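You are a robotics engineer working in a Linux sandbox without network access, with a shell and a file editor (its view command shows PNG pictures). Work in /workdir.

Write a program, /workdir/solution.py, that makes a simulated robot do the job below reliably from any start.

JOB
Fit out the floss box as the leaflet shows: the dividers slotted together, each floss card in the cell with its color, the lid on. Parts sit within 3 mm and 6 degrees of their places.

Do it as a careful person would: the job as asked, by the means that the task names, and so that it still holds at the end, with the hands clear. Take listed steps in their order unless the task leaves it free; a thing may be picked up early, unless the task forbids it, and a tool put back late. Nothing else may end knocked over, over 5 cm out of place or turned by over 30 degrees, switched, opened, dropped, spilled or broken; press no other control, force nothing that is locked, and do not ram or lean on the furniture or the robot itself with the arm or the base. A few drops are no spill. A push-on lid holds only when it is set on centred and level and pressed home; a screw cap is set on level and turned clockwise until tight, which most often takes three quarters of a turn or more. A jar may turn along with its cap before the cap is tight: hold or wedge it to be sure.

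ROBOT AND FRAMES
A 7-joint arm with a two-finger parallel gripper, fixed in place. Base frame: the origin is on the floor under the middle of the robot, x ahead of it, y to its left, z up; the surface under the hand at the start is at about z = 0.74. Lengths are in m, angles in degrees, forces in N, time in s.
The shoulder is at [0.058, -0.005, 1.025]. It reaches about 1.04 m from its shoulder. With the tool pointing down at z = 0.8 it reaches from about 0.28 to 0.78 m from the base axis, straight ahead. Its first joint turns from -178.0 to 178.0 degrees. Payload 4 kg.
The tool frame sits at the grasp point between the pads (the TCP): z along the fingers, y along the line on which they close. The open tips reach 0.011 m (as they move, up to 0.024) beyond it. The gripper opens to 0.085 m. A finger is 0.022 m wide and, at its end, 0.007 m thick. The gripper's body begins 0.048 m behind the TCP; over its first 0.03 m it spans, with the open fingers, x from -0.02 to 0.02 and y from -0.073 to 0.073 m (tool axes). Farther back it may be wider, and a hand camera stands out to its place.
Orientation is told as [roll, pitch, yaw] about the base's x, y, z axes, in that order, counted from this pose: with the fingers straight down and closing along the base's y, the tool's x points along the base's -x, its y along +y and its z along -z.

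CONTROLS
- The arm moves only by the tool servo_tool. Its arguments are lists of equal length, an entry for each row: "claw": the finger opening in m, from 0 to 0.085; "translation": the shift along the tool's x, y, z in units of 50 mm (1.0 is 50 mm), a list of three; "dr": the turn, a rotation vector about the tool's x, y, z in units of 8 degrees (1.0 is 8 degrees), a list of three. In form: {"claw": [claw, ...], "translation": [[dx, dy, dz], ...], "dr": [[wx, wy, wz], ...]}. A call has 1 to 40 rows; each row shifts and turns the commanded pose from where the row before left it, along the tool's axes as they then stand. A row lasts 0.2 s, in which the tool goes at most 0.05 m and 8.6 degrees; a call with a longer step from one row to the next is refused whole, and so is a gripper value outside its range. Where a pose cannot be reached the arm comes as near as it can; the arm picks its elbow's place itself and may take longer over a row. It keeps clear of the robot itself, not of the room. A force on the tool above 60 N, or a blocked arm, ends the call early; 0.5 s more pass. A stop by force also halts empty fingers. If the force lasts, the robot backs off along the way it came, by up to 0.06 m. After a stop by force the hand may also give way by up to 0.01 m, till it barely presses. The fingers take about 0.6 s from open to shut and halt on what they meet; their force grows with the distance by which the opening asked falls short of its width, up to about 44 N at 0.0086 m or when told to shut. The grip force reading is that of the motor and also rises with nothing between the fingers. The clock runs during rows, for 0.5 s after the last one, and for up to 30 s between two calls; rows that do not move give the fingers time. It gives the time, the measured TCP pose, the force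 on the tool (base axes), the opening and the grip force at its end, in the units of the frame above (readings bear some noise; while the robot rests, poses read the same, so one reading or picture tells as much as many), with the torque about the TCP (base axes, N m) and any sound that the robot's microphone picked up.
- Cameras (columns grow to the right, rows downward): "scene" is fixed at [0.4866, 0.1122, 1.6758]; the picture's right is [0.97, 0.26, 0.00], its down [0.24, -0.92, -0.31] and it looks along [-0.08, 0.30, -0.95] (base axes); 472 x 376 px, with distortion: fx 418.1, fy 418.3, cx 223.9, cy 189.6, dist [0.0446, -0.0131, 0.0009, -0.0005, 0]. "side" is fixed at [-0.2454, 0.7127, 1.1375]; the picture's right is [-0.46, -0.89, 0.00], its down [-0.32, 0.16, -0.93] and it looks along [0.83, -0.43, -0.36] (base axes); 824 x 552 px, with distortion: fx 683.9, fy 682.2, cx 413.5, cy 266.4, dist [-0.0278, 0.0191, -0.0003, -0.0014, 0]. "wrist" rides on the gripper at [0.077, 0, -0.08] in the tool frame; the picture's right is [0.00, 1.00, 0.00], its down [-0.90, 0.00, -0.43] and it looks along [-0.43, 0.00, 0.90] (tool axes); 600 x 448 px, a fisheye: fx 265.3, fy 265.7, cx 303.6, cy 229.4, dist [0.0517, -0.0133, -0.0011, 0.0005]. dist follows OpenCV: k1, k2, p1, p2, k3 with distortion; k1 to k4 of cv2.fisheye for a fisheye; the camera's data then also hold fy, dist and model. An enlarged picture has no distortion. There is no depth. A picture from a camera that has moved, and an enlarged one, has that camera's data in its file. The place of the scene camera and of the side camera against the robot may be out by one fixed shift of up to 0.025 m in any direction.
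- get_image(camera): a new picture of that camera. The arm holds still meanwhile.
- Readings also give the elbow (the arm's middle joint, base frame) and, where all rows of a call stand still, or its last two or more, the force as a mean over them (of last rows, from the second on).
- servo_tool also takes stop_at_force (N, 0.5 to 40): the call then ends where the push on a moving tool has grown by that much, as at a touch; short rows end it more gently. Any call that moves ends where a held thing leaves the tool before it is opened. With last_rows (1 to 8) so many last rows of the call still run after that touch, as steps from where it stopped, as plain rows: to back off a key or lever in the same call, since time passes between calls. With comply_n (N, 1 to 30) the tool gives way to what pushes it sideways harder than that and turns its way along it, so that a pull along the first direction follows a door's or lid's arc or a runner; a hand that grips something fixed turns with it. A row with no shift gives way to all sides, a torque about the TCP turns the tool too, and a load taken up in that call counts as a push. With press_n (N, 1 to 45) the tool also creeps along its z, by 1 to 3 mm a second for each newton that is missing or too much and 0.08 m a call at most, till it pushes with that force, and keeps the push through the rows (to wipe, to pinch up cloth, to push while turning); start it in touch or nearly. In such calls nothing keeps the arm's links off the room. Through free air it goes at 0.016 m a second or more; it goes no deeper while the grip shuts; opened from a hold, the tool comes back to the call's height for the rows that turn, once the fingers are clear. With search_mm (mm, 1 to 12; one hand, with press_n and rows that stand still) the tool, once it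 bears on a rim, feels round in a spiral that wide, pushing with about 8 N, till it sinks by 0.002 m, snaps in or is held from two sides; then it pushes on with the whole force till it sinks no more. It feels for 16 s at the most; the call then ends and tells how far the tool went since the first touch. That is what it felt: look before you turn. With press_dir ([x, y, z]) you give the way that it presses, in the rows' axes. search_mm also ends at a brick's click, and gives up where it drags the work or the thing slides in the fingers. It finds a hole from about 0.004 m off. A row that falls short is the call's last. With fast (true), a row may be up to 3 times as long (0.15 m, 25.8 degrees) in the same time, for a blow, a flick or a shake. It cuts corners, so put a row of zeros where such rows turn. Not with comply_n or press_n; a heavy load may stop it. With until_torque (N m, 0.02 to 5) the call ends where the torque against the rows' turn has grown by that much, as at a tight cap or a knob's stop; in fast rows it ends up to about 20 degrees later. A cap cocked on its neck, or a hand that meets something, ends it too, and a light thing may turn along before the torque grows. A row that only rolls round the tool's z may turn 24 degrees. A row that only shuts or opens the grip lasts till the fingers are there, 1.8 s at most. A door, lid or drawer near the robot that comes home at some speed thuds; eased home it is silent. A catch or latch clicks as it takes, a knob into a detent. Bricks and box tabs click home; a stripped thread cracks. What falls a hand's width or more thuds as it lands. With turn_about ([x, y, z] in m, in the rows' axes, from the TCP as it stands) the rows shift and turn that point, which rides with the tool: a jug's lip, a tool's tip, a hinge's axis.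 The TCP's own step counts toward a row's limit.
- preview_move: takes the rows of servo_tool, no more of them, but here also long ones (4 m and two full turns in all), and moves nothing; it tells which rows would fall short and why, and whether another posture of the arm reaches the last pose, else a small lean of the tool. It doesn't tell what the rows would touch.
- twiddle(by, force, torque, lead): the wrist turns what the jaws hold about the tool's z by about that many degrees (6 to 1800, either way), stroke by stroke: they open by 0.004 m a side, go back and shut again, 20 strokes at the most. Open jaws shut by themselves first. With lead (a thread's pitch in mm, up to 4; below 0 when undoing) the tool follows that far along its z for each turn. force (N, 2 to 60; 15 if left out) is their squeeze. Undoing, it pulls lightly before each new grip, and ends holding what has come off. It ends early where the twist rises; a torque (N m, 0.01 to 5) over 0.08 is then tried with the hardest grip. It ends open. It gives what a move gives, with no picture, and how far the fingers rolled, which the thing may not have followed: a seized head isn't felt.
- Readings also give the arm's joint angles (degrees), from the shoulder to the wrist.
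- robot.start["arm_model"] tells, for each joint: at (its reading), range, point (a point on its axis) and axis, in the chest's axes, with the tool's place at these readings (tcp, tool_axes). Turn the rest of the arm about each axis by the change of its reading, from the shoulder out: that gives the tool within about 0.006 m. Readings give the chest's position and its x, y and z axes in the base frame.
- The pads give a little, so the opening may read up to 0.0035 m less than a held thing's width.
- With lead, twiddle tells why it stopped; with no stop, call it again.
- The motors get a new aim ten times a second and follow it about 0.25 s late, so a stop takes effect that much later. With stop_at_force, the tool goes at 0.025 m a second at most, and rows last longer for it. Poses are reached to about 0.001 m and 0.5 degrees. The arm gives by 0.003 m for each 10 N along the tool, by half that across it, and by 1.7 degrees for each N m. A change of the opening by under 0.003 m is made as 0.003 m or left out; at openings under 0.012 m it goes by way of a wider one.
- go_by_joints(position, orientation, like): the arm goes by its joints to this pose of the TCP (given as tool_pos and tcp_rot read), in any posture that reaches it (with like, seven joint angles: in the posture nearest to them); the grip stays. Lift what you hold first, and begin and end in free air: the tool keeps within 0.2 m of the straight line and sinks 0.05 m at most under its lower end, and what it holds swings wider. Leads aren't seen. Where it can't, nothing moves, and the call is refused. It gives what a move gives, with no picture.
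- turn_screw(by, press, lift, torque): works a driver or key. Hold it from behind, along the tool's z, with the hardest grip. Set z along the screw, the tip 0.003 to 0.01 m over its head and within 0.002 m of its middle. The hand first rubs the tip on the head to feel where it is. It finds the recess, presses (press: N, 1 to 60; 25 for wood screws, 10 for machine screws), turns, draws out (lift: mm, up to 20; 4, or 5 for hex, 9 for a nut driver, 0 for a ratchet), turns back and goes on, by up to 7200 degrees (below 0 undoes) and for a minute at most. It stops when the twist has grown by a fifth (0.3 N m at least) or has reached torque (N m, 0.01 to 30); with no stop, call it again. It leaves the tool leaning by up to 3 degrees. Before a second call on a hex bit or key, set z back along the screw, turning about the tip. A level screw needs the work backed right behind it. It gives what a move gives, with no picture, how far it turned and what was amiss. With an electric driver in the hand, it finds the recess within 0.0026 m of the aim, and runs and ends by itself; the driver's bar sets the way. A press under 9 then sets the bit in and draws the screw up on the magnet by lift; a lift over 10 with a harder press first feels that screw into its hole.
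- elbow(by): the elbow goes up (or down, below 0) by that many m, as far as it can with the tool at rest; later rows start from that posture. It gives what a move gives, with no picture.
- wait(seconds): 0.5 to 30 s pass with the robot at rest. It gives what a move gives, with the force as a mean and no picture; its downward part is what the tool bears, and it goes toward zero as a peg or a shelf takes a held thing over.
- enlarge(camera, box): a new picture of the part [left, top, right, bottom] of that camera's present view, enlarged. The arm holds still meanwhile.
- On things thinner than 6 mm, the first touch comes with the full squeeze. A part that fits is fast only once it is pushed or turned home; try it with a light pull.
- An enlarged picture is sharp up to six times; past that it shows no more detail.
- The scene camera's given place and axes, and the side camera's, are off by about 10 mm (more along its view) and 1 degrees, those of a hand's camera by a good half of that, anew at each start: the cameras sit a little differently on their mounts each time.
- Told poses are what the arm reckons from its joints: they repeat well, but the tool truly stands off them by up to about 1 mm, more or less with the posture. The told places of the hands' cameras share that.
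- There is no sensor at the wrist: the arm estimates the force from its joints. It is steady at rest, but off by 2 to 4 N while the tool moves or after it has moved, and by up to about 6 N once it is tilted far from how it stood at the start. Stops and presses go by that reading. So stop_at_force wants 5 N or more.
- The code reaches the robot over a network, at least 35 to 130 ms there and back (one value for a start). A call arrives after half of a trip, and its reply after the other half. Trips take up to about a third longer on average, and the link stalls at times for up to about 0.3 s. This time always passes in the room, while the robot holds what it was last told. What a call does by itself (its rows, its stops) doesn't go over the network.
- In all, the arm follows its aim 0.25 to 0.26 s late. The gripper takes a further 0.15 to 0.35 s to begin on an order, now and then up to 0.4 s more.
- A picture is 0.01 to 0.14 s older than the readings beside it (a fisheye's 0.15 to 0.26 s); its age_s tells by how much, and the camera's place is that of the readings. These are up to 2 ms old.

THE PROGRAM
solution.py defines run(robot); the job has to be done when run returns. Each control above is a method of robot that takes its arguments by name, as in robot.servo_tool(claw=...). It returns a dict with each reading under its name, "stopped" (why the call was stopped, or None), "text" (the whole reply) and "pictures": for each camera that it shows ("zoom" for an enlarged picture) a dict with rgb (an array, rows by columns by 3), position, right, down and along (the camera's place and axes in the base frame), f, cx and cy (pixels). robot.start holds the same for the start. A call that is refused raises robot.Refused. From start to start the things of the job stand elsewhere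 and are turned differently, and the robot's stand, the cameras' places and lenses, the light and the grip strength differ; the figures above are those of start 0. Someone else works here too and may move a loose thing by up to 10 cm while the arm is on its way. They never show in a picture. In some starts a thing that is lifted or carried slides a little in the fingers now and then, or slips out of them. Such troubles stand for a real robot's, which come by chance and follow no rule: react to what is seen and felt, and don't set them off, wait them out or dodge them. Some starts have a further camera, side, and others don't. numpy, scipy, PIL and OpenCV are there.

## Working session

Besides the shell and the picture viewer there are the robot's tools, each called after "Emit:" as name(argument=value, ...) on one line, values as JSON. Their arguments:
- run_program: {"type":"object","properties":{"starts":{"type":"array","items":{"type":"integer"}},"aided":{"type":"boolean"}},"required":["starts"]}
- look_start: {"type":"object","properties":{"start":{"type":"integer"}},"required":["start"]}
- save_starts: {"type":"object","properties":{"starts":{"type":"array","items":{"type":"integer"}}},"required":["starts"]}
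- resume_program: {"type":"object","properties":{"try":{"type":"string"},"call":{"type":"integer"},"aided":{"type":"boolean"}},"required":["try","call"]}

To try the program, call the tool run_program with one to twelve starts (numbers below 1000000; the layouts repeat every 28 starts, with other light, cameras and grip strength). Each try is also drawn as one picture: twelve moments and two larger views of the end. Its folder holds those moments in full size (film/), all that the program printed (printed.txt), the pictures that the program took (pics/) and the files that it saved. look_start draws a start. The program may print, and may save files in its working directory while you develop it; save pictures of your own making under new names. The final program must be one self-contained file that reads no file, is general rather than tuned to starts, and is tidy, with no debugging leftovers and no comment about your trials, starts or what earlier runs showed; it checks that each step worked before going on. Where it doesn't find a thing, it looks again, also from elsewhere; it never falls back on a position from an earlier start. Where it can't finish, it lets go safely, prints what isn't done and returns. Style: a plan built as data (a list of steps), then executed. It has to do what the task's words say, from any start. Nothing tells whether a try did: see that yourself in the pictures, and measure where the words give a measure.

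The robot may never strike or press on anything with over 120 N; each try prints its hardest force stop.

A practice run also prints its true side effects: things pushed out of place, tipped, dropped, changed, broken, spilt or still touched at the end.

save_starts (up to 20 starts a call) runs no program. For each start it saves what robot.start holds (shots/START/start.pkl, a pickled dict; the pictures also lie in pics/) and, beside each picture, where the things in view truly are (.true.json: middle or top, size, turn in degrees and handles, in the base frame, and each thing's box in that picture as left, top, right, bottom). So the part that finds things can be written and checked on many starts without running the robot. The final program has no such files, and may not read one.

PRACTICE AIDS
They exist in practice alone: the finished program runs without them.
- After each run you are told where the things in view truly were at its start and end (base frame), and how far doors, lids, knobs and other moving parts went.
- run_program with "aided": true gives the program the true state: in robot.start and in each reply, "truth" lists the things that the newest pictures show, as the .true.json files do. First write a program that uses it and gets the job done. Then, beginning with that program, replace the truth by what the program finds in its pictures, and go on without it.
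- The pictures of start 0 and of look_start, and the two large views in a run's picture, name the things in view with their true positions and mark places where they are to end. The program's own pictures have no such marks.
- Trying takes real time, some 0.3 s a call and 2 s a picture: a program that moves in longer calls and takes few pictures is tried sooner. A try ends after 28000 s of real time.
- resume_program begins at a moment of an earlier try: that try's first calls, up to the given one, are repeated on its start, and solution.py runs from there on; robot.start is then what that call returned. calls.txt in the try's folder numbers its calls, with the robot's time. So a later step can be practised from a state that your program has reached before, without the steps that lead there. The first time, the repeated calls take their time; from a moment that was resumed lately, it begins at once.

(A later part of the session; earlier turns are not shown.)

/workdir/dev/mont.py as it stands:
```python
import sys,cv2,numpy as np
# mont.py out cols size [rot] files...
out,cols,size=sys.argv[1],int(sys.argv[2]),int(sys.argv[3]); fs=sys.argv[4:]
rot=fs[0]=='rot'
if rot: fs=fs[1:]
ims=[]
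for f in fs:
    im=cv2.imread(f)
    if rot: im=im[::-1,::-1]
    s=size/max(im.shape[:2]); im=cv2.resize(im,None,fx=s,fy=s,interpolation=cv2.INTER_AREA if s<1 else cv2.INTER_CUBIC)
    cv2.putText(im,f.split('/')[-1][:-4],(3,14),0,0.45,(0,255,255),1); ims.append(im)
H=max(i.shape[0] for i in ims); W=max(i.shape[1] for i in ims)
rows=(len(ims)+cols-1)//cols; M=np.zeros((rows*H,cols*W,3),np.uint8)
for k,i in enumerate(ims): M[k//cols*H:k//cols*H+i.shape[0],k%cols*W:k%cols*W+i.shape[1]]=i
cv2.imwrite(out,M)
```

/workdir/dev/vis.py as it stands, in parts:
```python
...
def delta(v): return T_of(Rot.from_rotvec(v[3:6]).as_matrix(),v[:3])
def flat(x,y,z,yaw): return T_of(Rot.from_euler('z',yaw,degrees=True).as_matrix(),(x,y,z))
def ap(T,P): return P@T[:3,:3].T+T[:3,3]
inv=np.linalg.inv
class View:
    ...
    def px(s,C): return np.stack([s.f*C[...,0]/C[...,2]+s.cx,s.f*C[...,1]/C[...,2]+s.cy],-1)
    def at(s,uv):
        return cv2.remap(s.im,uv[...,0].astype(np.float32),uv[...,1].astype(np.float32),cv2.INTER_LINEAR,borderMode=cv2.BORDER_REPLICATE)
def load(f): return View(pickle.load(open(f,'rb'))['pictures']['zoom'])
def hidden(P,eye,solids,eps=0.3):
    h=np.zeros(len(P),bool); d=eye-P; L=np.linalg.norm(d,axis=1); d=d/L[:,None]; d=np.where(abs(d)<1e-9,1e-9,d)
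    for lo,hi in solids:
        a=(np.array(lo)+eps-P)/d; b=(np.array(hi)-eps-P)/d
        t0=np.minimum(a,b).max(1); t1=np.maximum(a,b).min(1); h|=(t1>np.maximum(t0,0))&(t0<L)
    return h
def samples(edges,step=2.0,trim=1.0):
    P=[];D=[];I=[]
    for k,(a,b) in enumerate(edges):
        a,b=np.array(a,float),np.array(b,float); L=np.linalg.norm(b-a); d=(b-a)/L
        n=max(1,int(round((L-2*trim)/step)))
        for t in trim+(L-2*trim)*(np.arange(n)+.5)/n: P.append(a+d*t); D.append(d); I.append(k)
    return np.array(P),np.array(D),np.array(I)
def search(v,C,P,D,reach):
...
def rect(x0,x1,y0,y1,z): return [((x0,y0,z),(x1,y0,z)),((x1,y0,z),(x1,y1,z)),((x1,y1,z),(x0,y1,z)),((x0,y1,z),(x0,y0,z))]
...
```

```bash
cd /workdir; tail -62 runs/008_start0/log.txt | grep '^move' | cut -c1-190 | sed 's/  */ /g' | awk '{print}' | cut -c6-170;  python3 dev/mont.py dev/a.png 4 450 runs/008_start0/{comb,div,card}{_pre,_grip,,_w}.png
```

```text
[0.4502 0.4338 0.9 ] [ 0. -19.6 -45. ] err [ 0. -0.2 0.7] [0.1 0.1 0. ] [-0.3, -1.9, 0.1] 0.0852 None [ 46 49 -25 65 38 79 60] 22.3
[0.619 0.145 0.9 ] [ 0. 0. -135.] err [-0.3 1.3 0. ] [ 0. -0.1 0. ] [-0.5, 0.2, 0.6] 0.0156 None [ 7 44 -14 69 11 68 23] 26.0
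[0.619 0.145 0.8191] [ 0. 0. -135.] err [-0.3 -0.3 0.7] [0. 0. 0.] [-0.1, -0.5, 0.2] 0.0156 None [ 8 50 -13 75 12 57 22] 28.1
[0.619 0.145 0.7891] [ 0. 0. -135.] err [-0.2 -0.1 1.1] [ 0. -0.1 0. ] [-0.4, -0.8, 1.5] 0.0156 None [ 8 52 -13 76 12 54 22] 29.8
[0.619 0.145 0.7891] [ 0. 0. -135.] err [-0.2 0. 1.2] [0. 0. 0.] [-0.4, -0.8, 1.7] 0.0041 None [ 8 52 -13 76 12 54 22] 31.0
[0.619 0.145 0.8191] [ 0. 0. -135.] err [-0.2 -0.2 1.1] [0. 0. 0.] [-0.7, -0.8, 0.8] 0.0041 None [ 8 50 -13 75 12 57 22] 32.4
[0.619 0.145 0.97 ] [ 0. 0. -135.] err [-0.1 -0.4 0.4] [-0.1 -0.1 0. ] [0.8, -1.6, 0.7] 0.0041 None [ 8 41 -14 62 10 78 24] 34.5
[0.35 0.42 0.99] [ 0. 0. -135.] err [0.3 0. 0.7] [0.2 0. 0. ] [1.1, -2.5, 1.4] 0.0041 None [ 45 31 -18 76 10 74 -18] 36.9
[0.0861 0.5401 0.9951] [ 0. 0. -117.5] err [ 1.1 0. -1. ] [ 0.1 -0.1 -0.3] [0.2, -0.2, 0.2] 0.0041 None [ 75 36 -23 68 14 78 -35] 38.9
[0.0861 0.5401 0.9951] [ -21. 0. -117.5] err [1.3 0.1 0.3] [-0.1 0.2 0.1] [-2.0, 0.6, 1.0] 0.0041 None [ 56 34 -34 79 -2 64 -20] 40.6
[0.0861 0.5401 0.9951] [ 0. 0. -117.5] err [0.7 0.3 0.8] [ 0. -0.1 0. ] [-0.5, -1.7, 0.3] 0.0041 None [ 74 36 -24 68 14 79 -35] 42.0
[0.35 0.42 0.99] [ 0. 0. -135.] err [-0.1 0. 0.2] [-0.1 -0.2 0.2] [-1.0, -0.1, 2.2] 0.0041 None [ 44 31 -18 76 10 74 -18] 44.7
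[0.619 0.145 0.97 ] [ 0. 0. -135.] err [-0.8 -0.2 0.7] [-0.1 -0.1 0.1] [0.5, -0.5, 1.1] 0.0041 None [ 8 41 -14 62 9 78 25] 47.1
[0.619 0.145 0.8091] [ 0. 0. -135.] err [0.3 0.2 1.1] [ 0.2 -0.1 0. ] [-1.4, -0.6, 2.9] 0.0041 None [ 8 50 -12 75 12 56 22] 49.6
[0.619 0.145 0.7891] [ 0. 0. -135.] err [0.4 0.4 3.9] [ 0.2 -0.1 0. ] [-2.9, -1.3, 8.8] 0.0041 None [ 8 52 -12 76 12 54 22] 51.2
[0.619 0.145 0.7891] [ 0. 0. -135.] err [0.3 0.4 3.9] [ 0.2 -0.1 0. ] [-1.6, -1.1, 4.1] 0.016 None [ 8 52 -12 76 12 54 22] 52.5
[0.619 0.145 0.8191] [ 0. 0. -135.] err [-0.3 -0.2 1. ] [0.2 0. 0. ] [-1.5, -0.6, -0.5] 0.016 None [ 8 49 -12 75 12 57 22] 53.9
[0.619 0.145 0.9 ] [ 0. 0. -135.] err [-0.4 0.1 0.9] [0.2 0. 0. ] [0.0, -1.2, 0.4] 0.016 None [ 8 44 -13 70 10 68 24] 54.9
[0.499 0.265 0.9 ] [ 0. 0. -135.] err [0.1 0.1 1.4] [0.2 0. 0. ] [-1.3, -0.4, 0.2] 0.016 None [ 23 36 -14 85 10 60 6] 56.3
[0.499 0.265 0.8301] [ 0. 0. -135.] err [-0.4 0.1 0.8] [ 0. -0.1 0. ] [1.3, -0.4, 1.4] 0.016 None [ 23 42 -13 90 11 50 5] 57.6
[0.499 0.265 0.8001] [ 0. 0. -135.] err [ 0.4 -0.1 1.4] [ 0. -0.1 0. ] [0.0, -1.0, 3.6] 0.016 None [ 24 44 -12 91 12 46 4] 59.3
[0.499 0.265 0.8001] [ 0. 0. -135.] err [ 0.4 -0.1 1.4] [ 0. -0.1 0. ] [-0.1, -1.1, 3.6] 0.0041 None [ 24 44 -12 91 12 46 4] 60.6
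[0.499 0.265 0.8301] [ 0. 0. -135.] err [ 0.2 -0.5 0.9] [-0.1 -0.1 0. ] [-1.8, 0.4, -0.4] 0.0041 None [ 23 42 -13 90 11 50 5] 62.1
[0.499 0.265 0.97 ] [ 0. 0. -135.] err [ 0.5 -0.2 1.4] [ 0. -0.1 0. ] [0.1, -0.2, 1.7] 0.0041 None [ 22 32 -15 78 8 71 8] 63.6
[0.35 0.42 0.99] [ 0. 0. -135.] err [-0.2 -0.3 1.5] [ 0.2 -0.1 0. ] [0.1, -1.7, 1.7] 0.0 stopped in row 5: the held thing left the tool; the commanded pose is now th
[0.0861 0.5401 0.9951] [ 0. 0. -117.5] err [-0.3 0.1 0.7] [0.4 0. 0.2] [-1.5, -0.4, 0.3] 0.0 None [ 76 36 -22 68 13 79 -34] 67.2
[0.0861 0.5401 0.9951] [ -21. 0. -117.5] err [-0.4 -0.2 0.8] [ 0.3 -0.1 0.2] [0.1, 0.3, 1.6] 0.0 None [ 58 33 -31 79 -3 64 -20] 68.9
[0.0861 0.5401 0.9951] [ 0. 0. -117.5] err [-0.4 0. 0.2] [-0.2 0. 0. ] [0.3, -0.2, 0.6] 0.0 None [ 75 36 -22 68 13 78 -34] 70.4
[0.35 0.42 0.99] [ 0. 0. -135.] err [-1.1 0.8 1.5] [ 0.4 -0.2 0. ] [0.1, -0.8, 0.6] 0.0 None [ 46 31 -16 76 9 74 -17] 73.2
[0.499 0.265 0.97 ] [ 0. 0. -135.] err [-1.2 0.1 1.3] [ 0.2 -0.2 0. ] [-0.6, 0.4, 0.9] 0.0 None [ 23 32 -14 78 8 71 8] 74.9
[0.499 0.265 0.8201] [ 0. 0. -135.] err [ 0.2 -0.5 2.1] [ 0.3 -0.1 0. ] [-1.0, -1.2, 2.4] 0.0 None [ 24 42 -12 90 11 49 5] 77.4
[0.499 0.265 0.8001] [ 0. 0. -135.] err [ 0. -0.8 1.7] [ 0.3 -0.2 0. ] [0.1, -0.3, 1.6] 0.0 None [ 24 44 -11 91 11 46 5] 79.0
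[0.499 0.265 0.8001] [ 0. 0. -135.] err [ 0. -0.7 2. ] [ 0.3 -0.2 0. ] [0.1, 0.1, 1.7] 0.016 None [ 24 44 -11 91 11 46 5] 80.1
[0.499 0.265 0.8301] [ 0. 0. -135.] err [-0.2 -0.7 1.3] [ 0.3 -0.1 0. ] [-1.0, 0.2, 1.4] 0.016 None [ 24 41 -12 90 11 50 5] 81.5
[0.499 0.265 0.9 ] [ 0. 0. -135.] err [0.2 0.1 2.5] [ 0.3 -0.1 0. ] [-2.1, -2.3, -0.5] 0.016 None [ 23 36 -13 85 9 60 7] 82.6
[0.335 0.471 0.9 ] [ 0. 0. -135.] err [0. 0.1 1.1] [ 0.6 -0.2 -0.1] [-0.1, -1.8, 1.4] 0.016 None [ 53 40 -13 77 10 64 -22] 84.3
[0.335 0.471 0.8371] [ 0. 0. -135.] err [ 0.1 -0.4 1.2] [ 0.4 -0.2 0. ] [0.0, 0.1, 2.0] 0.016 None [ 53 44 -12 81 11 56 -23] 85.7
[0.335 0.471 0.8071] [ 0. 0. -135.] err [ 0.1 -1.2 1.1] [ 0.4 -0.2 0. ] [-0.9, -0.2, 1.6] 0.016 None [ 53 47 -12 83 11 52 -23] 87.4
[0.335 0.471 0.8071] [ 0. 0. -135.] err [-0.4 -0.8 1.5] [0.1 0. 0. ] [-0.4, 0.6, 1.3] 0.0015 None [ 53 47 -12 83 11 51 -23] 88.5
[0.335 0.471 0.8371] [ 0. 0. -135.] err [ 0.4 -0.6 1.4] [0.1 0. 0. ] [-2.4, 0.3, -0.4] 0.0015 None [ 53 44 -12 82 10 55 -22] 90.0
[0.335 0.471 0.97 ] [ 0. 0. -135.] err [-0.1 -0.8 1.8] [ 0.1 -0.1 0. ] [-0.5, -0.5, 0.9] 0.0015 None [ 52 36 -14 70 8 74 -20] 91.2
[0.35 0.42 0.99] [ 0. 0. -135.] err [-0.3 -0.2 0.9] [ 0. -0.1 0.1] [-0.8, -0.9, 0.9] 0.0015 None [ 47 31 -14 76 7 74 -16] 92.1
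[0.0861 0.5401 0.9951] [ 0. 0. -117.5] err [-0.6 0.2 0.6] [ 0.3 -0.1 0.2] [-0.1, -0.9, 2.9] 0.0015 None [ 77 36 -20 68 12 78 -33] 94.1
[0.0861 0.5401 0.9951] [ -21. 0. -117.5] err [ 0.1 -0.4 0.6] [ 0.2 -0.1 0. ] [-1.4, -0.3, -0.4] 0.0015 None [ 59 33 -29 79 -5 64 -18] 95.8
[0.0861 0.5401 0.9951] [ 0. 0. -117.5] err [0.2 0.5 0.4] [ 0.1 -0.1 0. ] [-0.1, -0.7, 1.0] 0.0015 None [ 77 36 -20 68 12 78 -33] 97.3
[0.35 0.42 0.99] [ 0. 0. -135.] err [-1.3 0.2 1.8] [ 0.3 -0.2 0.2] [0.2, 0.7, 0.4] 0.0015 None [ 47 31 -14 76 8 74 -16] 100.1
[0.335 0.471 0.97 ] [ 0. 0. -135.] err [-0.2 -0.5 1.8] [ 0.2 -0.1 0. ] [-2.3, -0.1, -0.2] 0.0015 None [ 52 36 -14 70 8 75 -21] 101.8
[0.335 0.471 0.8271] [ 0. 0. -135.] err [-0.5 -1.2 1.8] [ 0.2 -0.1 0. ] [0.2, 0.4, 0.9] 0.0015 None [ 53 45 -12 82 11 54 -23] 103.5
[0.335 0.471 0.8071] [ 0. 0. -135.] err [ 0. -0.7 7.7] [ 0.2 -0.1 0. ] [-1.2, -1.2, 2.1] 0.0015 stopped in row 5: the force on the tool changed by as much as was ask
[0.335 0.471 0.8071] [ 0. 0. -135.] err [ 0. -0.7 7.6] [ 0.2 -0.1 0. ] [-0.8, -1.0, 1.2] 0.016 None [ 53 46 -12 83 11 52 -23] 106.5
[0.335 0.471 0.8371] [ 0. 0. -135.] err [-0.2 -0.9 7.4] [ 0.2 -0.1 0. ] [-0.2, 0.1, -1.1] 0.016 None [ 53 44 -12 81 10 56 -22] 107.8
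```

View /workdir/dev/a.png

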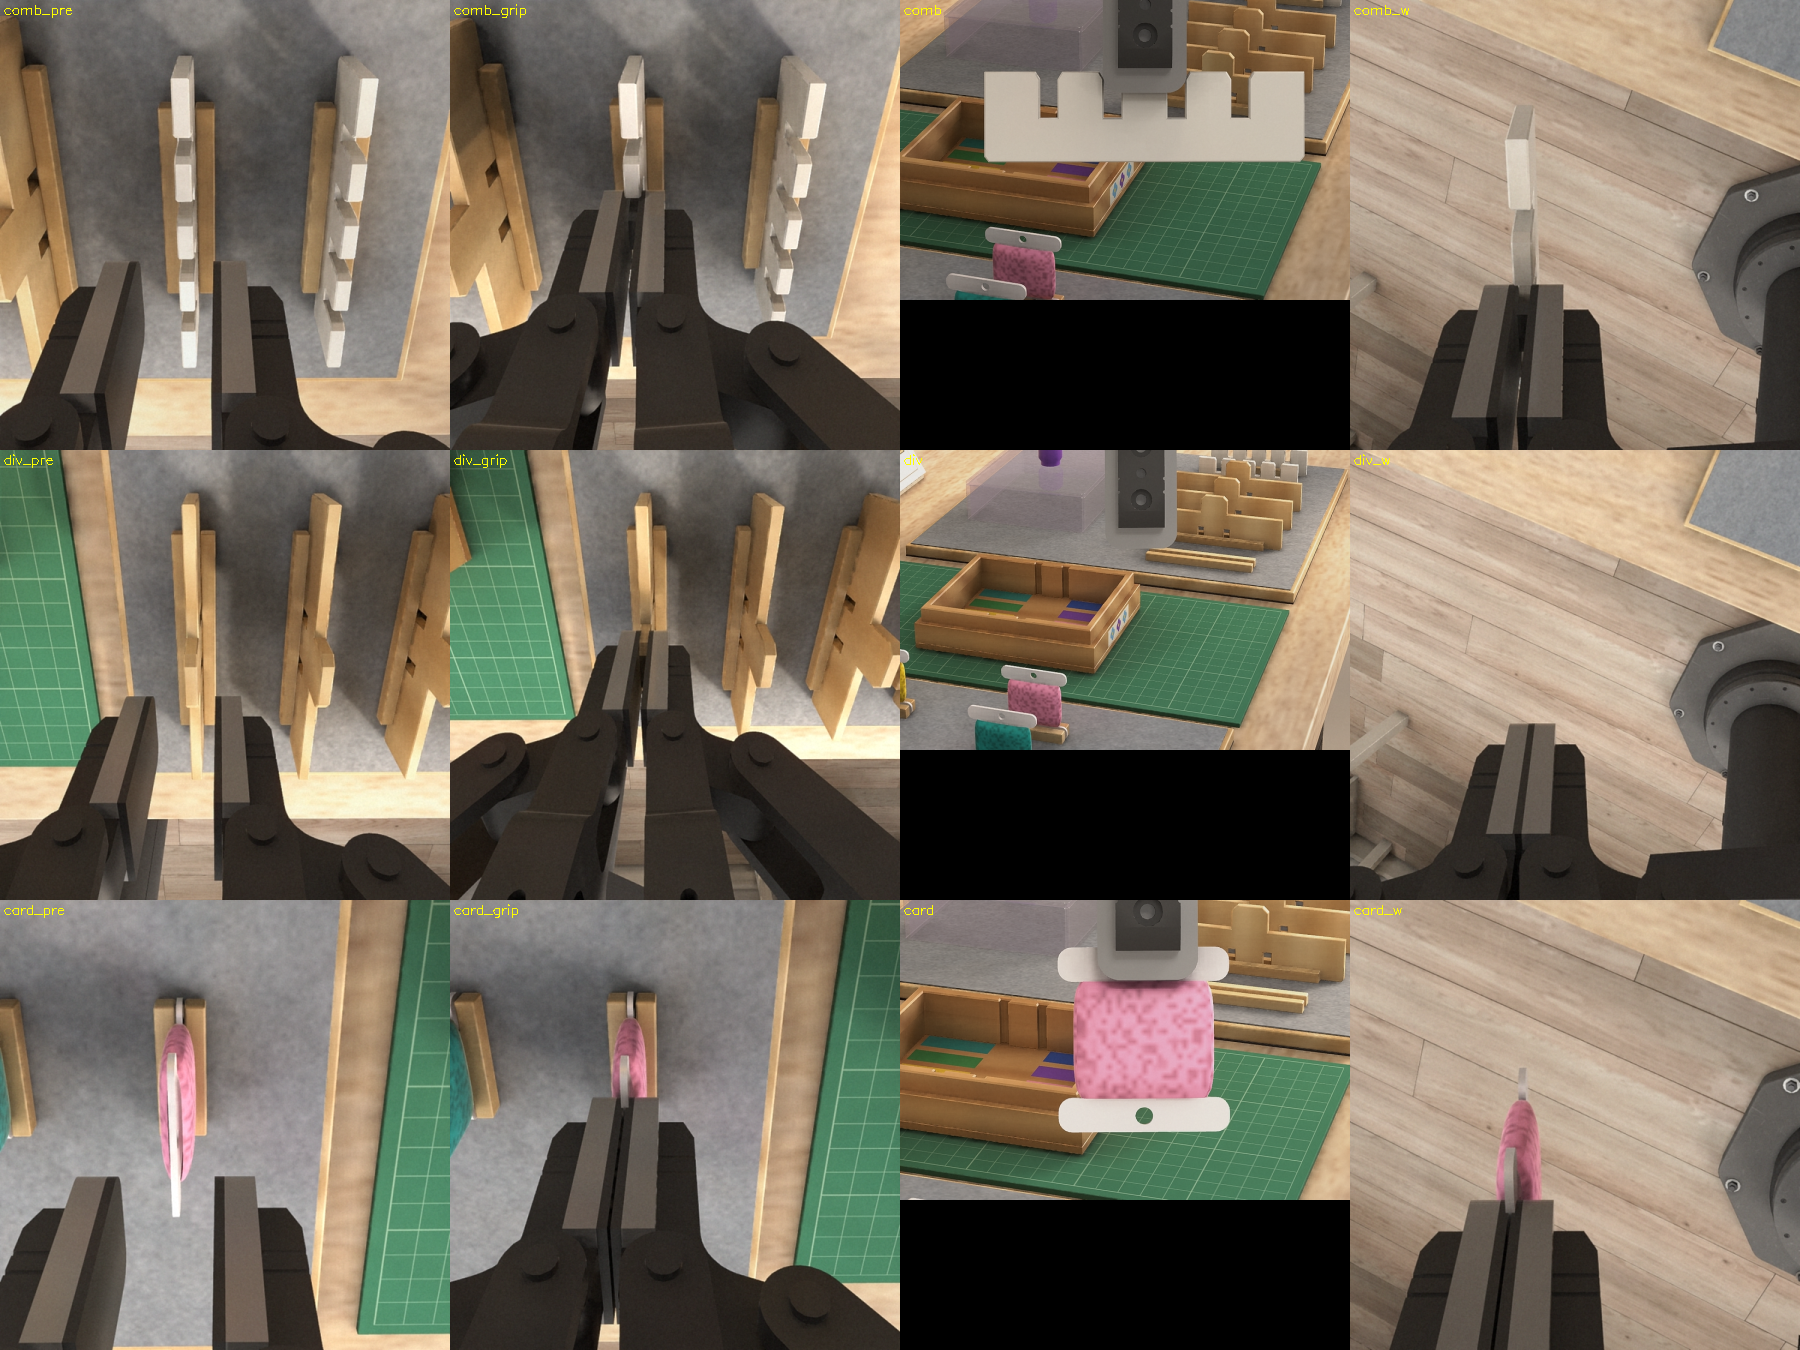

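```bash
cd /workdir; grep stopped\ in runs/008_start0/log.txt | cut -c90-500; cat > dev/g3.py <<'E'
import sys; sys.path.insert(0,'dev')
from vis import *
ims=[]
for n in('comb','card'):
    a=load(f'runs/008_start0/{n}_grip.pkl'); b=load(f'runs/008_start0/{n}_w.pkl')
    for v in(a,b):
        gx,gy=np.meshgrid(np.arange(-120,80),np.arange(-250,450)); 
        uv=np.stack([gx/1200*v.f+v.cx,gy/1200*v.f+v.cy],-1).astype(np.float32)
        ims.append(cv2.remap(v.rgb,uv[...,0],uv[...,1],cv2.INTER_CUBIC)[:,:,::-1])
c=cv2.imread('runs/008_start0/comb.png'); d=cv2.imread('runs/008_start0/card.png')
M=np.zeros((1100,1630,3),np.uint8); M[:700,:800]=np.hstack(ims); M[:c.shape[0],800:800+c.shape[1]]=c; M[550:550+d.shape[0],800:800+d.shape[1]]=d[:550]
cv2.imwrite('dev/a.png',M)
E
python3 dev/g3.py; python3 dev/mont.py dev/b.png 3 600 runs/008_start0/box{0_0,0_2,1_0,2_0,3_0,3_1}.png
```

```text
7, 1.7] 0.0 stopped in row 5: the held thing left the tool; the commanded pose is now the measured one [ 46  31 -17  76   9  74 -17] 65.2
.2, -1.2, 2.1] 0.0015 stopped in row 5: the force on the tool changed by as much as was asked; the commanded pose now lies on the row's line, as far along as the tool got [ 53  46 -12  83  11  52 -23] 105.3
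```

View /workdir/dev/a.png

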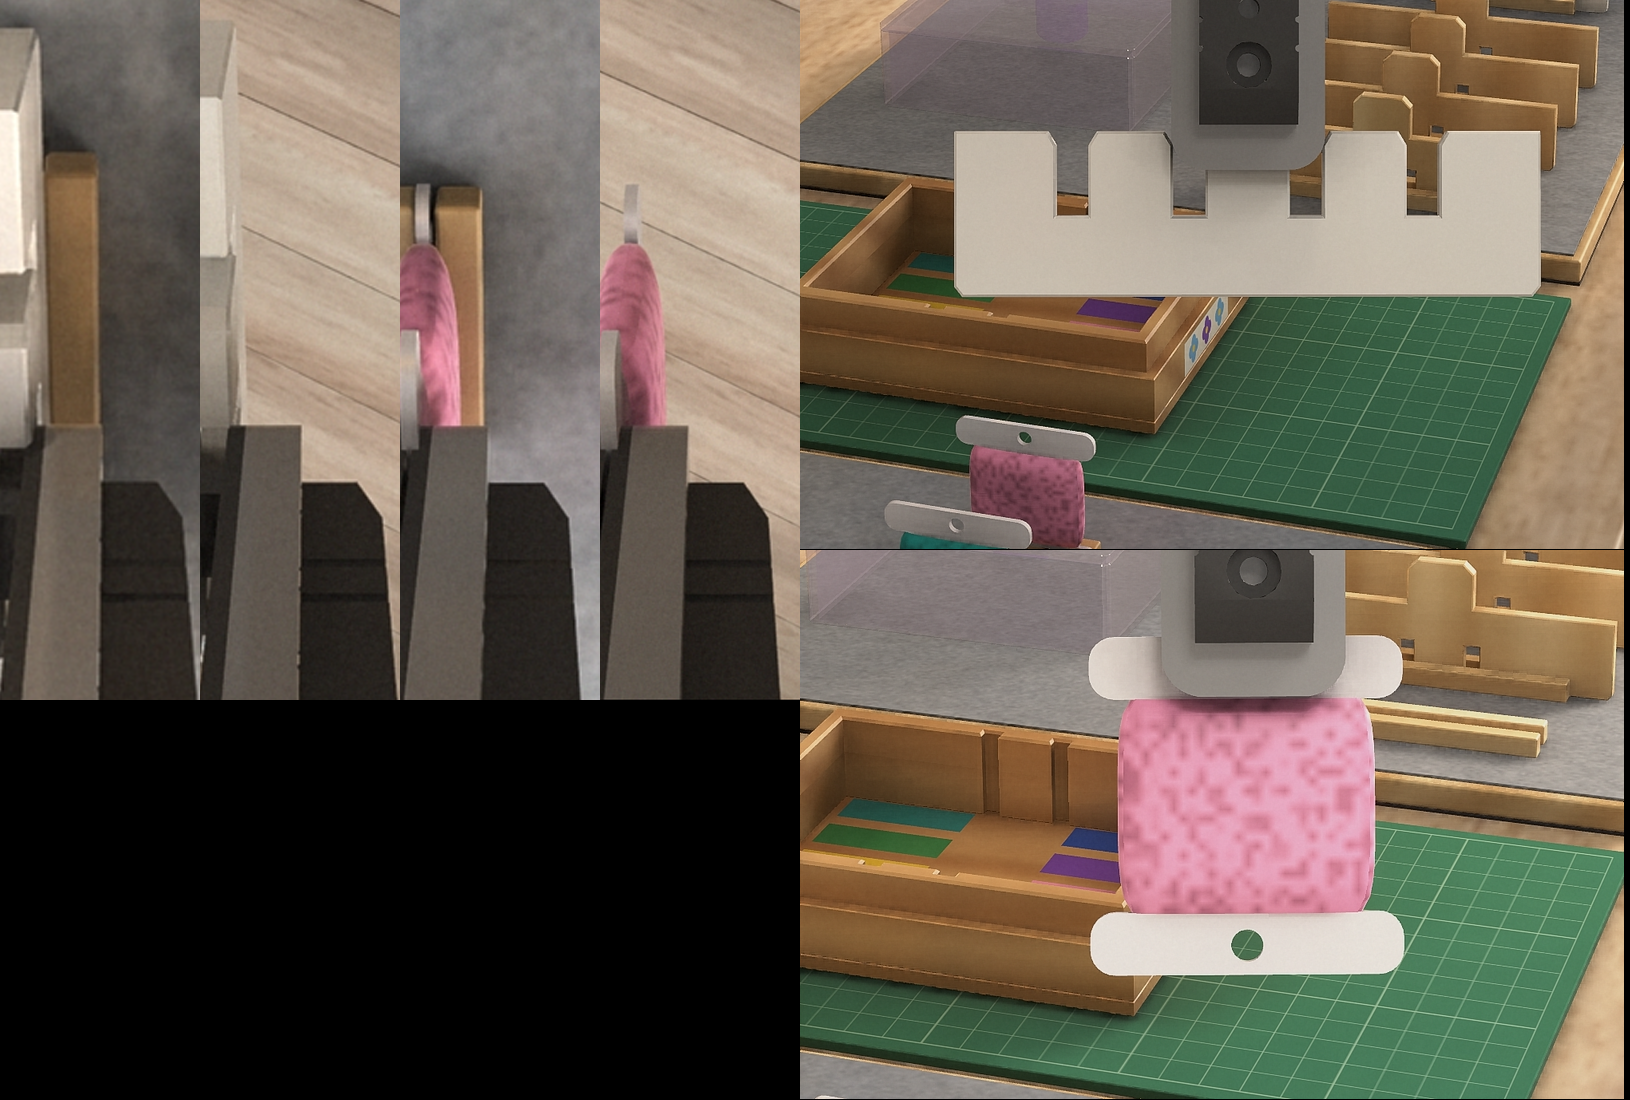

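View /workdir/dev/b.png

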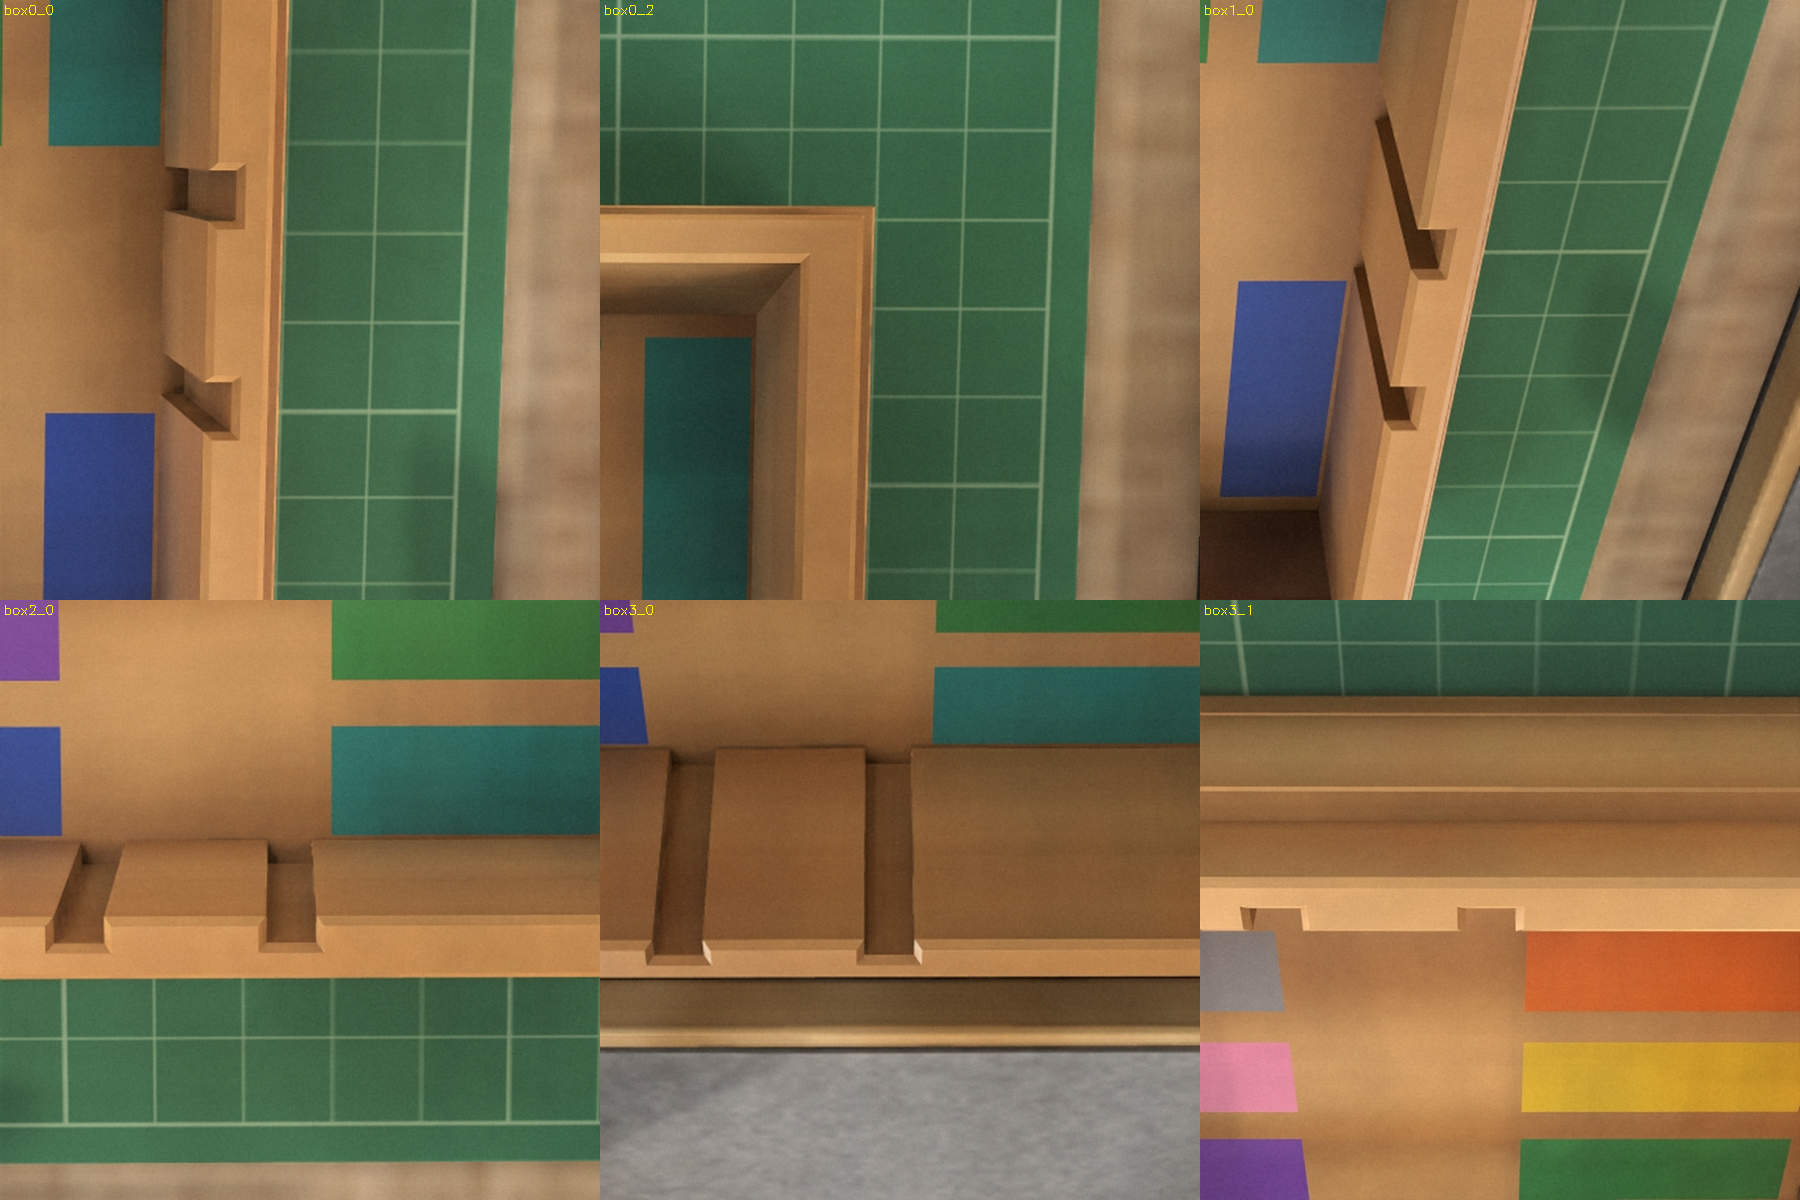

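```bash
cd /workdir; cat > dev/geo3.py <<'E'
import sys; sys.path.insert(0,'dev')
from vis import *
np.set_printoptions(precision=2,suppress=True,linewidth=150)
_,_,x=pickle.load(open('dev/geo1.pkl','rb'))
B=flat(470,414,747,-45)@delta(x[6:12]); X=delta(x[:6])
E=[]
for i in range(-2,3):
    for s in(1,-1): E+=rect(i*17-6,i*17+6,s*14.5,s*50.5,0)
walls=[((-50,-61,-4),(-40,61,24)),((40,-61,-4),(50,61,24)),((-50,-61,-4),(50,-52,24)),((-50,52,-4),(50,61,24))]
P,D,I=samples(E)
VS={}
for k in range(4):
    vs=[load(f'runs/008_start0/box{k}{s}.pkl') for s in('','_0','_1','_2','_3')]
    c=inv(vs[0].T@X)@B
    for r in(5,3,2):
        obs=[]
        for v in vs:
            q,n,ok=search(v,c,P,D,int(r*v.f/700)); ok&=~hidden(P,inv(c)[:3,3],walls,0); obs.append((v,P[ok],q[ok],n[ok]))
        s=least_squares(lambda x:np.concatenate([((v.px(ap(c@delta(x),p))-q)*n).sum(1) for v,p,q,n in obs]),np.zeros(6),loss='cauchy',f_scale=.4,x_scale=[1,1,1,.01,.01,.01]); c=c@delta(s.x)
    print(k,np.median(abs(s.fun)),inv(c)[:3,3]); VS[k]=(vs,c)
pickle.dump(VS,open('dev/geo3.pkl','wb'))
def line(obs,axis):
    "obs: (view k, zoom j, u, v) on one line that runs along axis -> other two coordinates"
    A=[];b=[];o=[i for i in range(3) if i!=axis]
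    for k,j,u,w in obs:
        v=VS[k][0][j+1]; T=inv(VS[k][1]); d=(T[:3,:3]@[(u-v.cx)/v.f,(w-v.cy)/v.f,1])[o]; n=np.array([d[1],-d[0]])/np.linalg.norm(d); A.append(n); b.append(n@T[o,3])
    s=np.linalg.lstsq(np.array(A),np.array(b),rcond=None)[0]; return s,np.array(A)@s-b
# edges seen along box y: profile of gradient peaks as lines in the x-z plane
def peaks(k,j,axis,at,rng,z):
    v=VS[k][0][j+1]; c=VS[k][1]; s=np.arange(rng[0],rng[1],0.02); t=np.linspace(at[0],at[1],30)
    Q=np.zeros((len(t),len(s),3)); Q[...,axis]=t[:,None]; Q[...,1-axis]=s[None]; Q[...,2]=z
    pr=v.at(v.px(ap(c,Q))).mean(0); g=np.linalg.norm(pr[6:]-pr[:-6],axis=1); g=cv2.GaussianBlur(g[None],(0,0),3)[0]
    pk=[i for i in range(1,len(g)-1) if g[i]>g[i-1] and g[i]>=g[i+1] and g[i]>2.0]
    e=inv(c)[:3,3]
    print(k,j,'eye',e[[1-axis,2]],[(round(float(s[i+3]),2),int(g[i]),round(float((s[i+3]-e[1-axis])/(e[2]-z)),3)) for i in pk])
for k in range(4): peaks(k,0,1,(-4,4),(20,62),23)
for k in range(4): peaks(k,1,1,(-4,4),(-70,-28),23)
print('y')
for k in range(4): peaks(k,2,0,(25,35),(35,75),23)
for k in range(4): peaks(k,3,0,(-35,-25),(-75,-35),23)
print('groove')
for k in (2,3): peaks(k,0,0,(41.8,42.3),(-20,20),23)
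for k in (2,3): peaks(k,0,0,(41.,42.),(-20,20),0)
E
python3 dev/geo3.py
```

```text
0 0.5859985320137764 [ 10.25  15.85 177.41]
1 0.21455031420658208 [  8.83 109.35 138.5 ]
2 0.16567797397432305 [-16.04   9.05 177.84]
3 0.16500283166448038 [-119.61    8.9   128.8 ]
0 0 eye [ 10.25 177.41] [(32.7, 2, 0.145), (36.7, 7, 0.171), (37.06, 4, 0.174), (37.74, 3, 0.178), (40.82, 13, 0.198), (41.68, 11, 0.204), (46.32, 12, 0.234), (46.84, 31, 0.237), (47.66, 22, 0.242), (47.92, 37, 0.244), (48.2, 22, 0.246), (56.32, 24, 0.298), (56.64, 24, 0.3)]
1 0 eye [  8.83 138.5 ] [(24.84, 49, 0.139), (34.82, 30, 0.225), (35.24, 13, 0.229), (35.82, 4, 0.234), (37.02, 4, 0.244), (38.64, 6, 0.258), (39.32, 8, 0.264), (40.56, 18, 0.275), (41.48, 13, 0.283), (46.12, 13, 0.323), (46.56, 18, 0.327), (46.96, 62, 0.33), (53.8, 22, 0.389), (54.12, 22, 0.392)]
2 0 eye [-16.04 177.84] [(29.02, 2, 0.291), (32.96, 6, 0.316), (33.32, 3, 0.319), (33.48, 3, 0.32), (34.14, 2, 0.324), (34.98, 2, 0.33), (35.24, 2, 0.331), (40.52, 19, 0.365), (41.52, 10, 0.372), (46.6, 56, 0.405), (52.3, 24, 0.441), (52.62, 23, 0.443), (60.8, 32, 0.496), (61.24, 33, 0.499)]
3 0 eye [-119.61  128.8 ] [(40.78, 13, 1.516), (42.6, 10, 1.533), (47.28, 43, 1.577), (47.9, 9, 1.583), (48.32, 8, 1.587), (56.46, 9, 1.664), (57.56, 8, 1.675), (58.74, 2, 1.686), (60.24, 33, 1.7), (61.46, 20, 1.711)]
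0 1 eye [ 10.25 177.41] [(-53.44, 20, -0.412), (-53.12, 21, -0.41), (-46.44, 52, -0.367), (-45.9, 10, -0.364), (-40.24, 27, -0.327), (-39.12, 2, -0.32), (-38.14, 2, -0.313), (-37.32, 3, -0.308), (-36.94, 2, -0.306), (-34.82, 2, -0.292), (-33.9, 14, -0.286), (-33.58, 4, -0.284), (-32.4, 2, -0.276), (-31.3, 2, -0.269)]
1 1 eye [  8.83 138.5 ] [(-58.38, 13, -0.582), (-57.98, 19, -0.578), (-50.42, 21, -0.513), (-50.12, 22, -0.51), (-46.64, 58, -0.48), (-41.58, 9, -0.436), (-40.54, 45, -0.427), (-38.62, 5, -0.411), (-38.28, 5, -0.408), (-37.9, 5, -0.405), (-37.38, 5, -0.4), (-36.74, 2, -0.395), (-35.3, 3, -0.382), (-34.42, 2, -0.374), (-33.06, 2, -0.363), (-32.38, 7, -0.357), (-31.88, 26, -0.352), (-29.84, 2, -0.335)]
2 1 eye [-16.04 177.84] [(-65.8, 35, -0.321), (-65.36, 35, -0.318), (-57.42, 23, -0.267), (-57.1, 25, -0.265), (-48.98, 21, -0.213), (-48.68, 21, -0.211), (-48.1, 52, -0.207), (-46.56, 23, -0.197), (-46.0, 16, -0.193), (-41.34, 3, -0.163), (-40.54, 30, -0.158), (-39.74, 4, -0.153), (-39.06, 6, -0.149), (-38.48, 2, -0.145), (-37.38, 18, -0.138), (-35.92, 2, -0.128), (-35.72, 2, -0.127), (-35.06, 2, -0.123), (-34.66, 2, -0.12), (-33.84, 2, -0.115), (-32.8, 2, -0.108)]
3 1 eye [-119.61  128.8 ] [(-68.76, 20, 0.481), (-68.48, 21, 0.483), (-64.72, 4, 0.519), (-64.06, 24, 0.525), (-62.62, 27, 0.539), (-62.32, 23, 0.542), (-62.04, 5, 0.544), (-61.26, 2, 0.552), (-60.96, 3, 0.554), (-55.68, 28, 0.604), (-55.2, 27, 0.609), (-52.36, 5, 0.636), (-51.96, 4, 0.639), (-51.42, 2, 0.645), (-46.36, 24, 0.692), (-45.12, 10, 0.704), (-40.26, 33, 0.75)]
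y
0 2 eye [ 15.85 177.41] [(46.0, 15, 0.195), (48.14, 4, 0.209), (50.14, 2, 0.222), (50.9, 6, 0.227), (51.8, 6, 0.233), (53.06, 37, 0.241), (53.96, 15, 0.247), (57.12, 6, 0.267), (57.62, 26, 0.271), (58.2, 20, 0.274), (58.46, 58, 0.276), (65.36, 19, 0.321), (65.7, 17, 0.323), (73.86, 25, 0.376), (74.3, 32, 0.379)]
1 2 eye [109.35 138.5 ] [(52.9, 81, -0.489), (53.3, 17, -0.485), (56.44, 19, -0.458), (57.5, 34, -0.449), (61.06, 7, -0.418), (61.46, 5, -0.415), (63.38, 3, -0.398), (64.28, 26, -0.39), (64.7, 33, -0.387), (67.24, 2, -0.365), (67.96, 2, -0.358), (69.0, 27, -0.349), (69.24, 29, -0.347), (70.16, 13, -0.339), (73.56, 16, -0.31), (73.86, 16, -0.307)]
2 2 eye [  9.05 177.84] [(45.1, 14, 0.233), (47.28, 3, 0.247), (49.02, 2, 0.258), (49.46, 2, 0.261), (49.62, 2, 0.262), (50.44, 3, 0.267), (50.86, 3, 0.27), (51.7, 5, 0.275), (52.14, 5, 0.278), (53.04, 31, 0.284), (53.98, 12, 0.29), (57.1, 12, 0.31), (57.56, 32, 0.313), (58.06, 56, 0.316), (64.34, 20, 0.357), (64.66, 18, 0.359), (72.82, 27, 0.412), (73.28, 34, 0.415)]
3 2 eye [  8.9 128.8] [(50.64, 3, 0.395), (51.3, 5, 0.401), (52.2, 7, 0.409), (53.08, 49, 0.418), (54.12, 31, 0.427), (57.66, 43, 0.461), (60.62, 18, 0.489), (60.96, 17, 0.492), (68.56, 22, 0.564), (69.0, 26, 0.568)]
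0 3 eye [ 15.85 177.41] [(-69.68, 31, -0.554), (-69.34, 31, -0.552), (-61.24, 24, -0.499), (-60.88, 23, -0.497), (-57.66, 62, -0.476), (-54.1, 35, -0.453), (-53.06, 43, -0.446), (-48.1, 2, -0.414), (-46.44, 2, -0.403), (-44.14, 5, -0.389), (-41.9, 13, -0.374), (-40.72, 2, -0.366)]
1 3 eye [109.35 138.5 ] [(-70.94, 21, -1.561), (-70.36, 21, -1.556), (-62.72, 15, -1.49), (-62.28, 15, -1.486), (-58.1, 40, -1.45), (-54.96, 25, -1.423), (-53.2, 33, -1.407)]
2 3 eye [  9.05 177.84] [(-62.2, 24, -0.46), (-61.88, 23, -0.458), (-57.54, 70, -0.43), (-53.98, 32, -0.407), (-52.96, 49, -0.4), (-46.88, 5, -0.361), (-44.98, 6, -0.349), (-44.64, 2, -0.347), (-43.78, 2, -0.341), (-43.38, 3, -0.339), (-42.76, 13, -0.335)]
3 3 eye [  8.9 128.8] [(-73.16, 14, -0.776), (-72.8, 16, -0.772), (-65.3, 26, -0.701), (-64.96, 27, -0.698), (-57.62, 70, -0.629), (-54.18, 50, -0.596), (-53.04, 28, -0.585), (-47.84, 2, -0.536), (-42.02, 3, -0.481), (-41.7, 2, -0.478), (-39.88, 3, -0.461)]
groove
2 0 eye [  9.05 177.84] [(-13.18, 40, -0.144), (-12.38, 24, -0.138), (-11.46, 5, -0.132), (-10.8, 3, -0.128), (-10.44, 2, -0.126), (-7.64, 58, -0.108), (-6.98, 9, -0.104), (-5.5, 2, -0.094), (-0.32, 2, -0.061), (1.8, 2, -0.047), (6.92, 22, -0.014), (7.3, 7, -0.011), (7.68, 29, -0.009), (8.32, 4, -0.005), (8.6, 3, -0.003), (9.08, 4, 0.0), (10.48, 2, 0.009), (11.48, 2, 0.016), (11.84, 3, 0.018), (12.34, 54, 0.021), (13.12, 2, 0.026), (14.0, 2, 0.032), (14.56, 2, 0.036)]
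3 0 eye [  8.9 128.8] [(-17.24, 2, -0.247), (-14.86, 2, -0.225), (-14.56, 2, -0.222), (-14.34, 2, -0.22), (-12.96, 17, -0.207), (-12.36, 23, -0.201), (-12.04, 3, -0.198), (-11.62, 4, -0.194), (-11.22, 4, -0.19), (-9.58, 3, -0.175), (-9.22, 2, -0.171), (-7.66, 96, -0.156), (-7.22, 45, -0.152), (-4.26, 2, -0.124), (-2.78, 2, -0.11), (-1.16, 2, -0.095), (0.58, 2, -0.079), (3.88, 2, -0.047), (7.18, 15, -0.016), (7.64, 37, -0.012), (8.04, 12, -0.008), (8.72, 2, -0.002), (10.46, 2, 0.015), (11.02, 2, 0.02), (11.98, 3, 0.029), (12.38, 90, 0.033), (12.94, 43, 0.038), (13.92, 2, 0.047), (15.92, 2, 0.066), (17.2, 2, 0.078)]
2 0 eye [  9.05 177.84] [(-12.78, 18, -0.123), (-11.94, 10, -0.118), (-11.28, 3, -0.114), (-8.04, 9, -0.096), (7.6, 38, -0.008), (8.02, 11, -0.006), (12.36, 18, 0.019)]
3 0 eye [  8.9 128.8] [(-16.48, 2, -0.197), (-12.46, 18, -0.166), (-11.92, 8, -0.162), (-10.58, 2, -0.151), (-7.72, 10, -0.129), (-1.76, 2, -0.083), (1.48, 2, -0.058), (4.18, 2, -0.037), (4.48, 2, -0.034), (6.32, 2, -0.02), (7.62, 16, -0.01), (8.02, 6, -0.007), (8.5, 2, -0.003), (9.02, 2, 0.001), (9.76, 2, 0.007), (11.62, 3, 0.021), (12.36, 15, 0.027), (12.62, 4, 0.029), (18.52, 2, 0.075), (18.8, 2, 0.077)]
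```

```bash
cd /workdir; python3 - <<'E'
import pickle
for f in('runs/006_start0/lid_a.pkl','runs/006_start0/card_a.pkl','runs/007_start0/box0.pkl','runs/007_start0/closed.pkl'):
    r=pickle.load(open(f,'rb')); t=r.get('truth'); print(f,list(r)[:12],type(t))
    if isinstance(t,dict): print(list(t)); t=t.get('things',[])
    for x in t[:3]: print('  ',x)
    print([x['name'] for x in t])
E
```

```text
runs/006_start0/lid_a.pkl ['stopped', 'text', '2.68 times; it has an f, cx and cy of its own', 'truth', 'pictures', 'pose'] <class 'list'>
   {'name': 'floss box', 'centre': [0.47, 0.414, 0.758], 'size': [0.1, 0.122, 0.03], 'yaw': -45.0, 'tilt': 0, 'foot_top_z': [0.743, 0.772]}
   {'name': 'comb strip', 'centre': [0.619, 0.145, 0.762], 'size': [0.085, 0.004, 0.024], 'yaw': 45.0, 'tilt': 0, 'foot_top_z': [0.75, 0.774]}
   {'name': 'comb strip', 'centre': [0.649, 0.115, 0.762], 'size': [0.085, 0.004, 0.024], 'yaw': 45.0, 'tilt': 0, 'foot_top_z': [0.75, 0.774]}
['floss box', 'comb strip', 'comb strip', 'tab divider', 'tab divider', 'tab divider', 'tab divider', 'floss card', 'floss card', 'floss card', 'floss card', 'floss card', 'floss card', 'floss card', 'floss card', 'floss card']
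runs/006_start0/card_a.pkl ['stopped', 'text', '7.13 times; it has an f, cx and cy of its own', 'truth', 'pictures', 'pose'] <class 'list'>
   {'name': 'floss box', 'centre': [0.47, 0.414, 0.758], 'size': [0.1, 0.122, 0.03], 'yaw': -45.0, 'tilt': 0, 'foot_top_z': [0.743, 0.772]}
   {'name': 'comb strip', 'centre': [0.619, 0.145, 0.762], 'size': [0.085, 0.004, 0.024], 'yaw': 45.0, 'tilt': 0, 'foot_top_z': [0.75, 0.774]}
   {'name': 'comb strip', 'centre': [0.649, 0.115, 0.762], 'size': [0.085, 0.004, 0.024], 'yaw': 45.0, 'tilt': 0, 'foot_top_z': [0.75, 0.774]}
['floss box', 'comb strip', 'comb strip', 'tab divider', 'tab divider', 'tab divider', 'tab divider', 'floss card', 'floss card', 'floss card', 'floss card', 'floss card', 'floss card', 'floss card', 'floss card', 'floss card']
runs/007_start0/box0.pkl ['stopped', 'text', '2.64 times; it has an f, cx and cy of its own', 'truth', 'pictures', 'pose'] <class 'list'>
   {'name': 'floss box', 'centre': [0.47, 0.414, 0.758], 'size': [0.1, 0.122, 0.03], 'yaw': -45.0, 'tilt': 0, 'foot_top_z': [0.743, 0.772]}
   {'name': 'comb strip', 'centre': [0.619, 0.145, 0.762], 'size': [0.085, 0.004, 0.024], 'yaw': 45.0, 'tilt': 0, 'foot_top_z': [0.75, 0.774]}
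   {'name': 'comb strip', 'centre': [0.649, 0.115, 0.762], 'size': [0.085, 0.004, 0.024], 'yaw': 45.0, 'tilt': 0, 'foot_top_z': [0.75, 0.774]}
['floss box', 'comb strip', 'comb strip', 'tab divider', 'tab divider', 'tab divider', 'tab divider', 'floss card', 'floss card', 'floss card', 'floss card', 'floss card', 'floss card', 'floss card', 'floss card', 'floss card']
runs/007_start0/closed.pkl ['stopped', 'text', 'taken', 'truth', 'pictures'] <class 'list'>
   {'name': 'floss box', 'centre': [0.47, 0.414, 0.758], 'size': [0.1, 0.122, 0.03], 'yaw': -45.0, 'tilt': 0, 'foot_top_z': [0.743, 0.772]}
   {'name': 'comb strip', 'centre': [0.619, 0.145, 0.762], 'size': [0.085, 0.004, 0.024], 'yaw': 45.0, 'tilt': 0, 'foot_top_z': [0.75, 0.774]}
   {'name': 'comb strip', 'centre': [0.649, 0.115, 0.762], 'size': [0.085, 0.004, 0.024], 'yaw': 45.0, 'tilt': 0, 'foot_top_z': [0.75, 0.774]}
['floss box', 'comb strip', 'comb strip', 'tab divider', 'tab divider', 'tab divider', 'tab divider', 'floss card', 'floss card', 'floss card', 'floss card', 'floss card', 'floss card', 'floss card', 'floss card', 'floss card']
```

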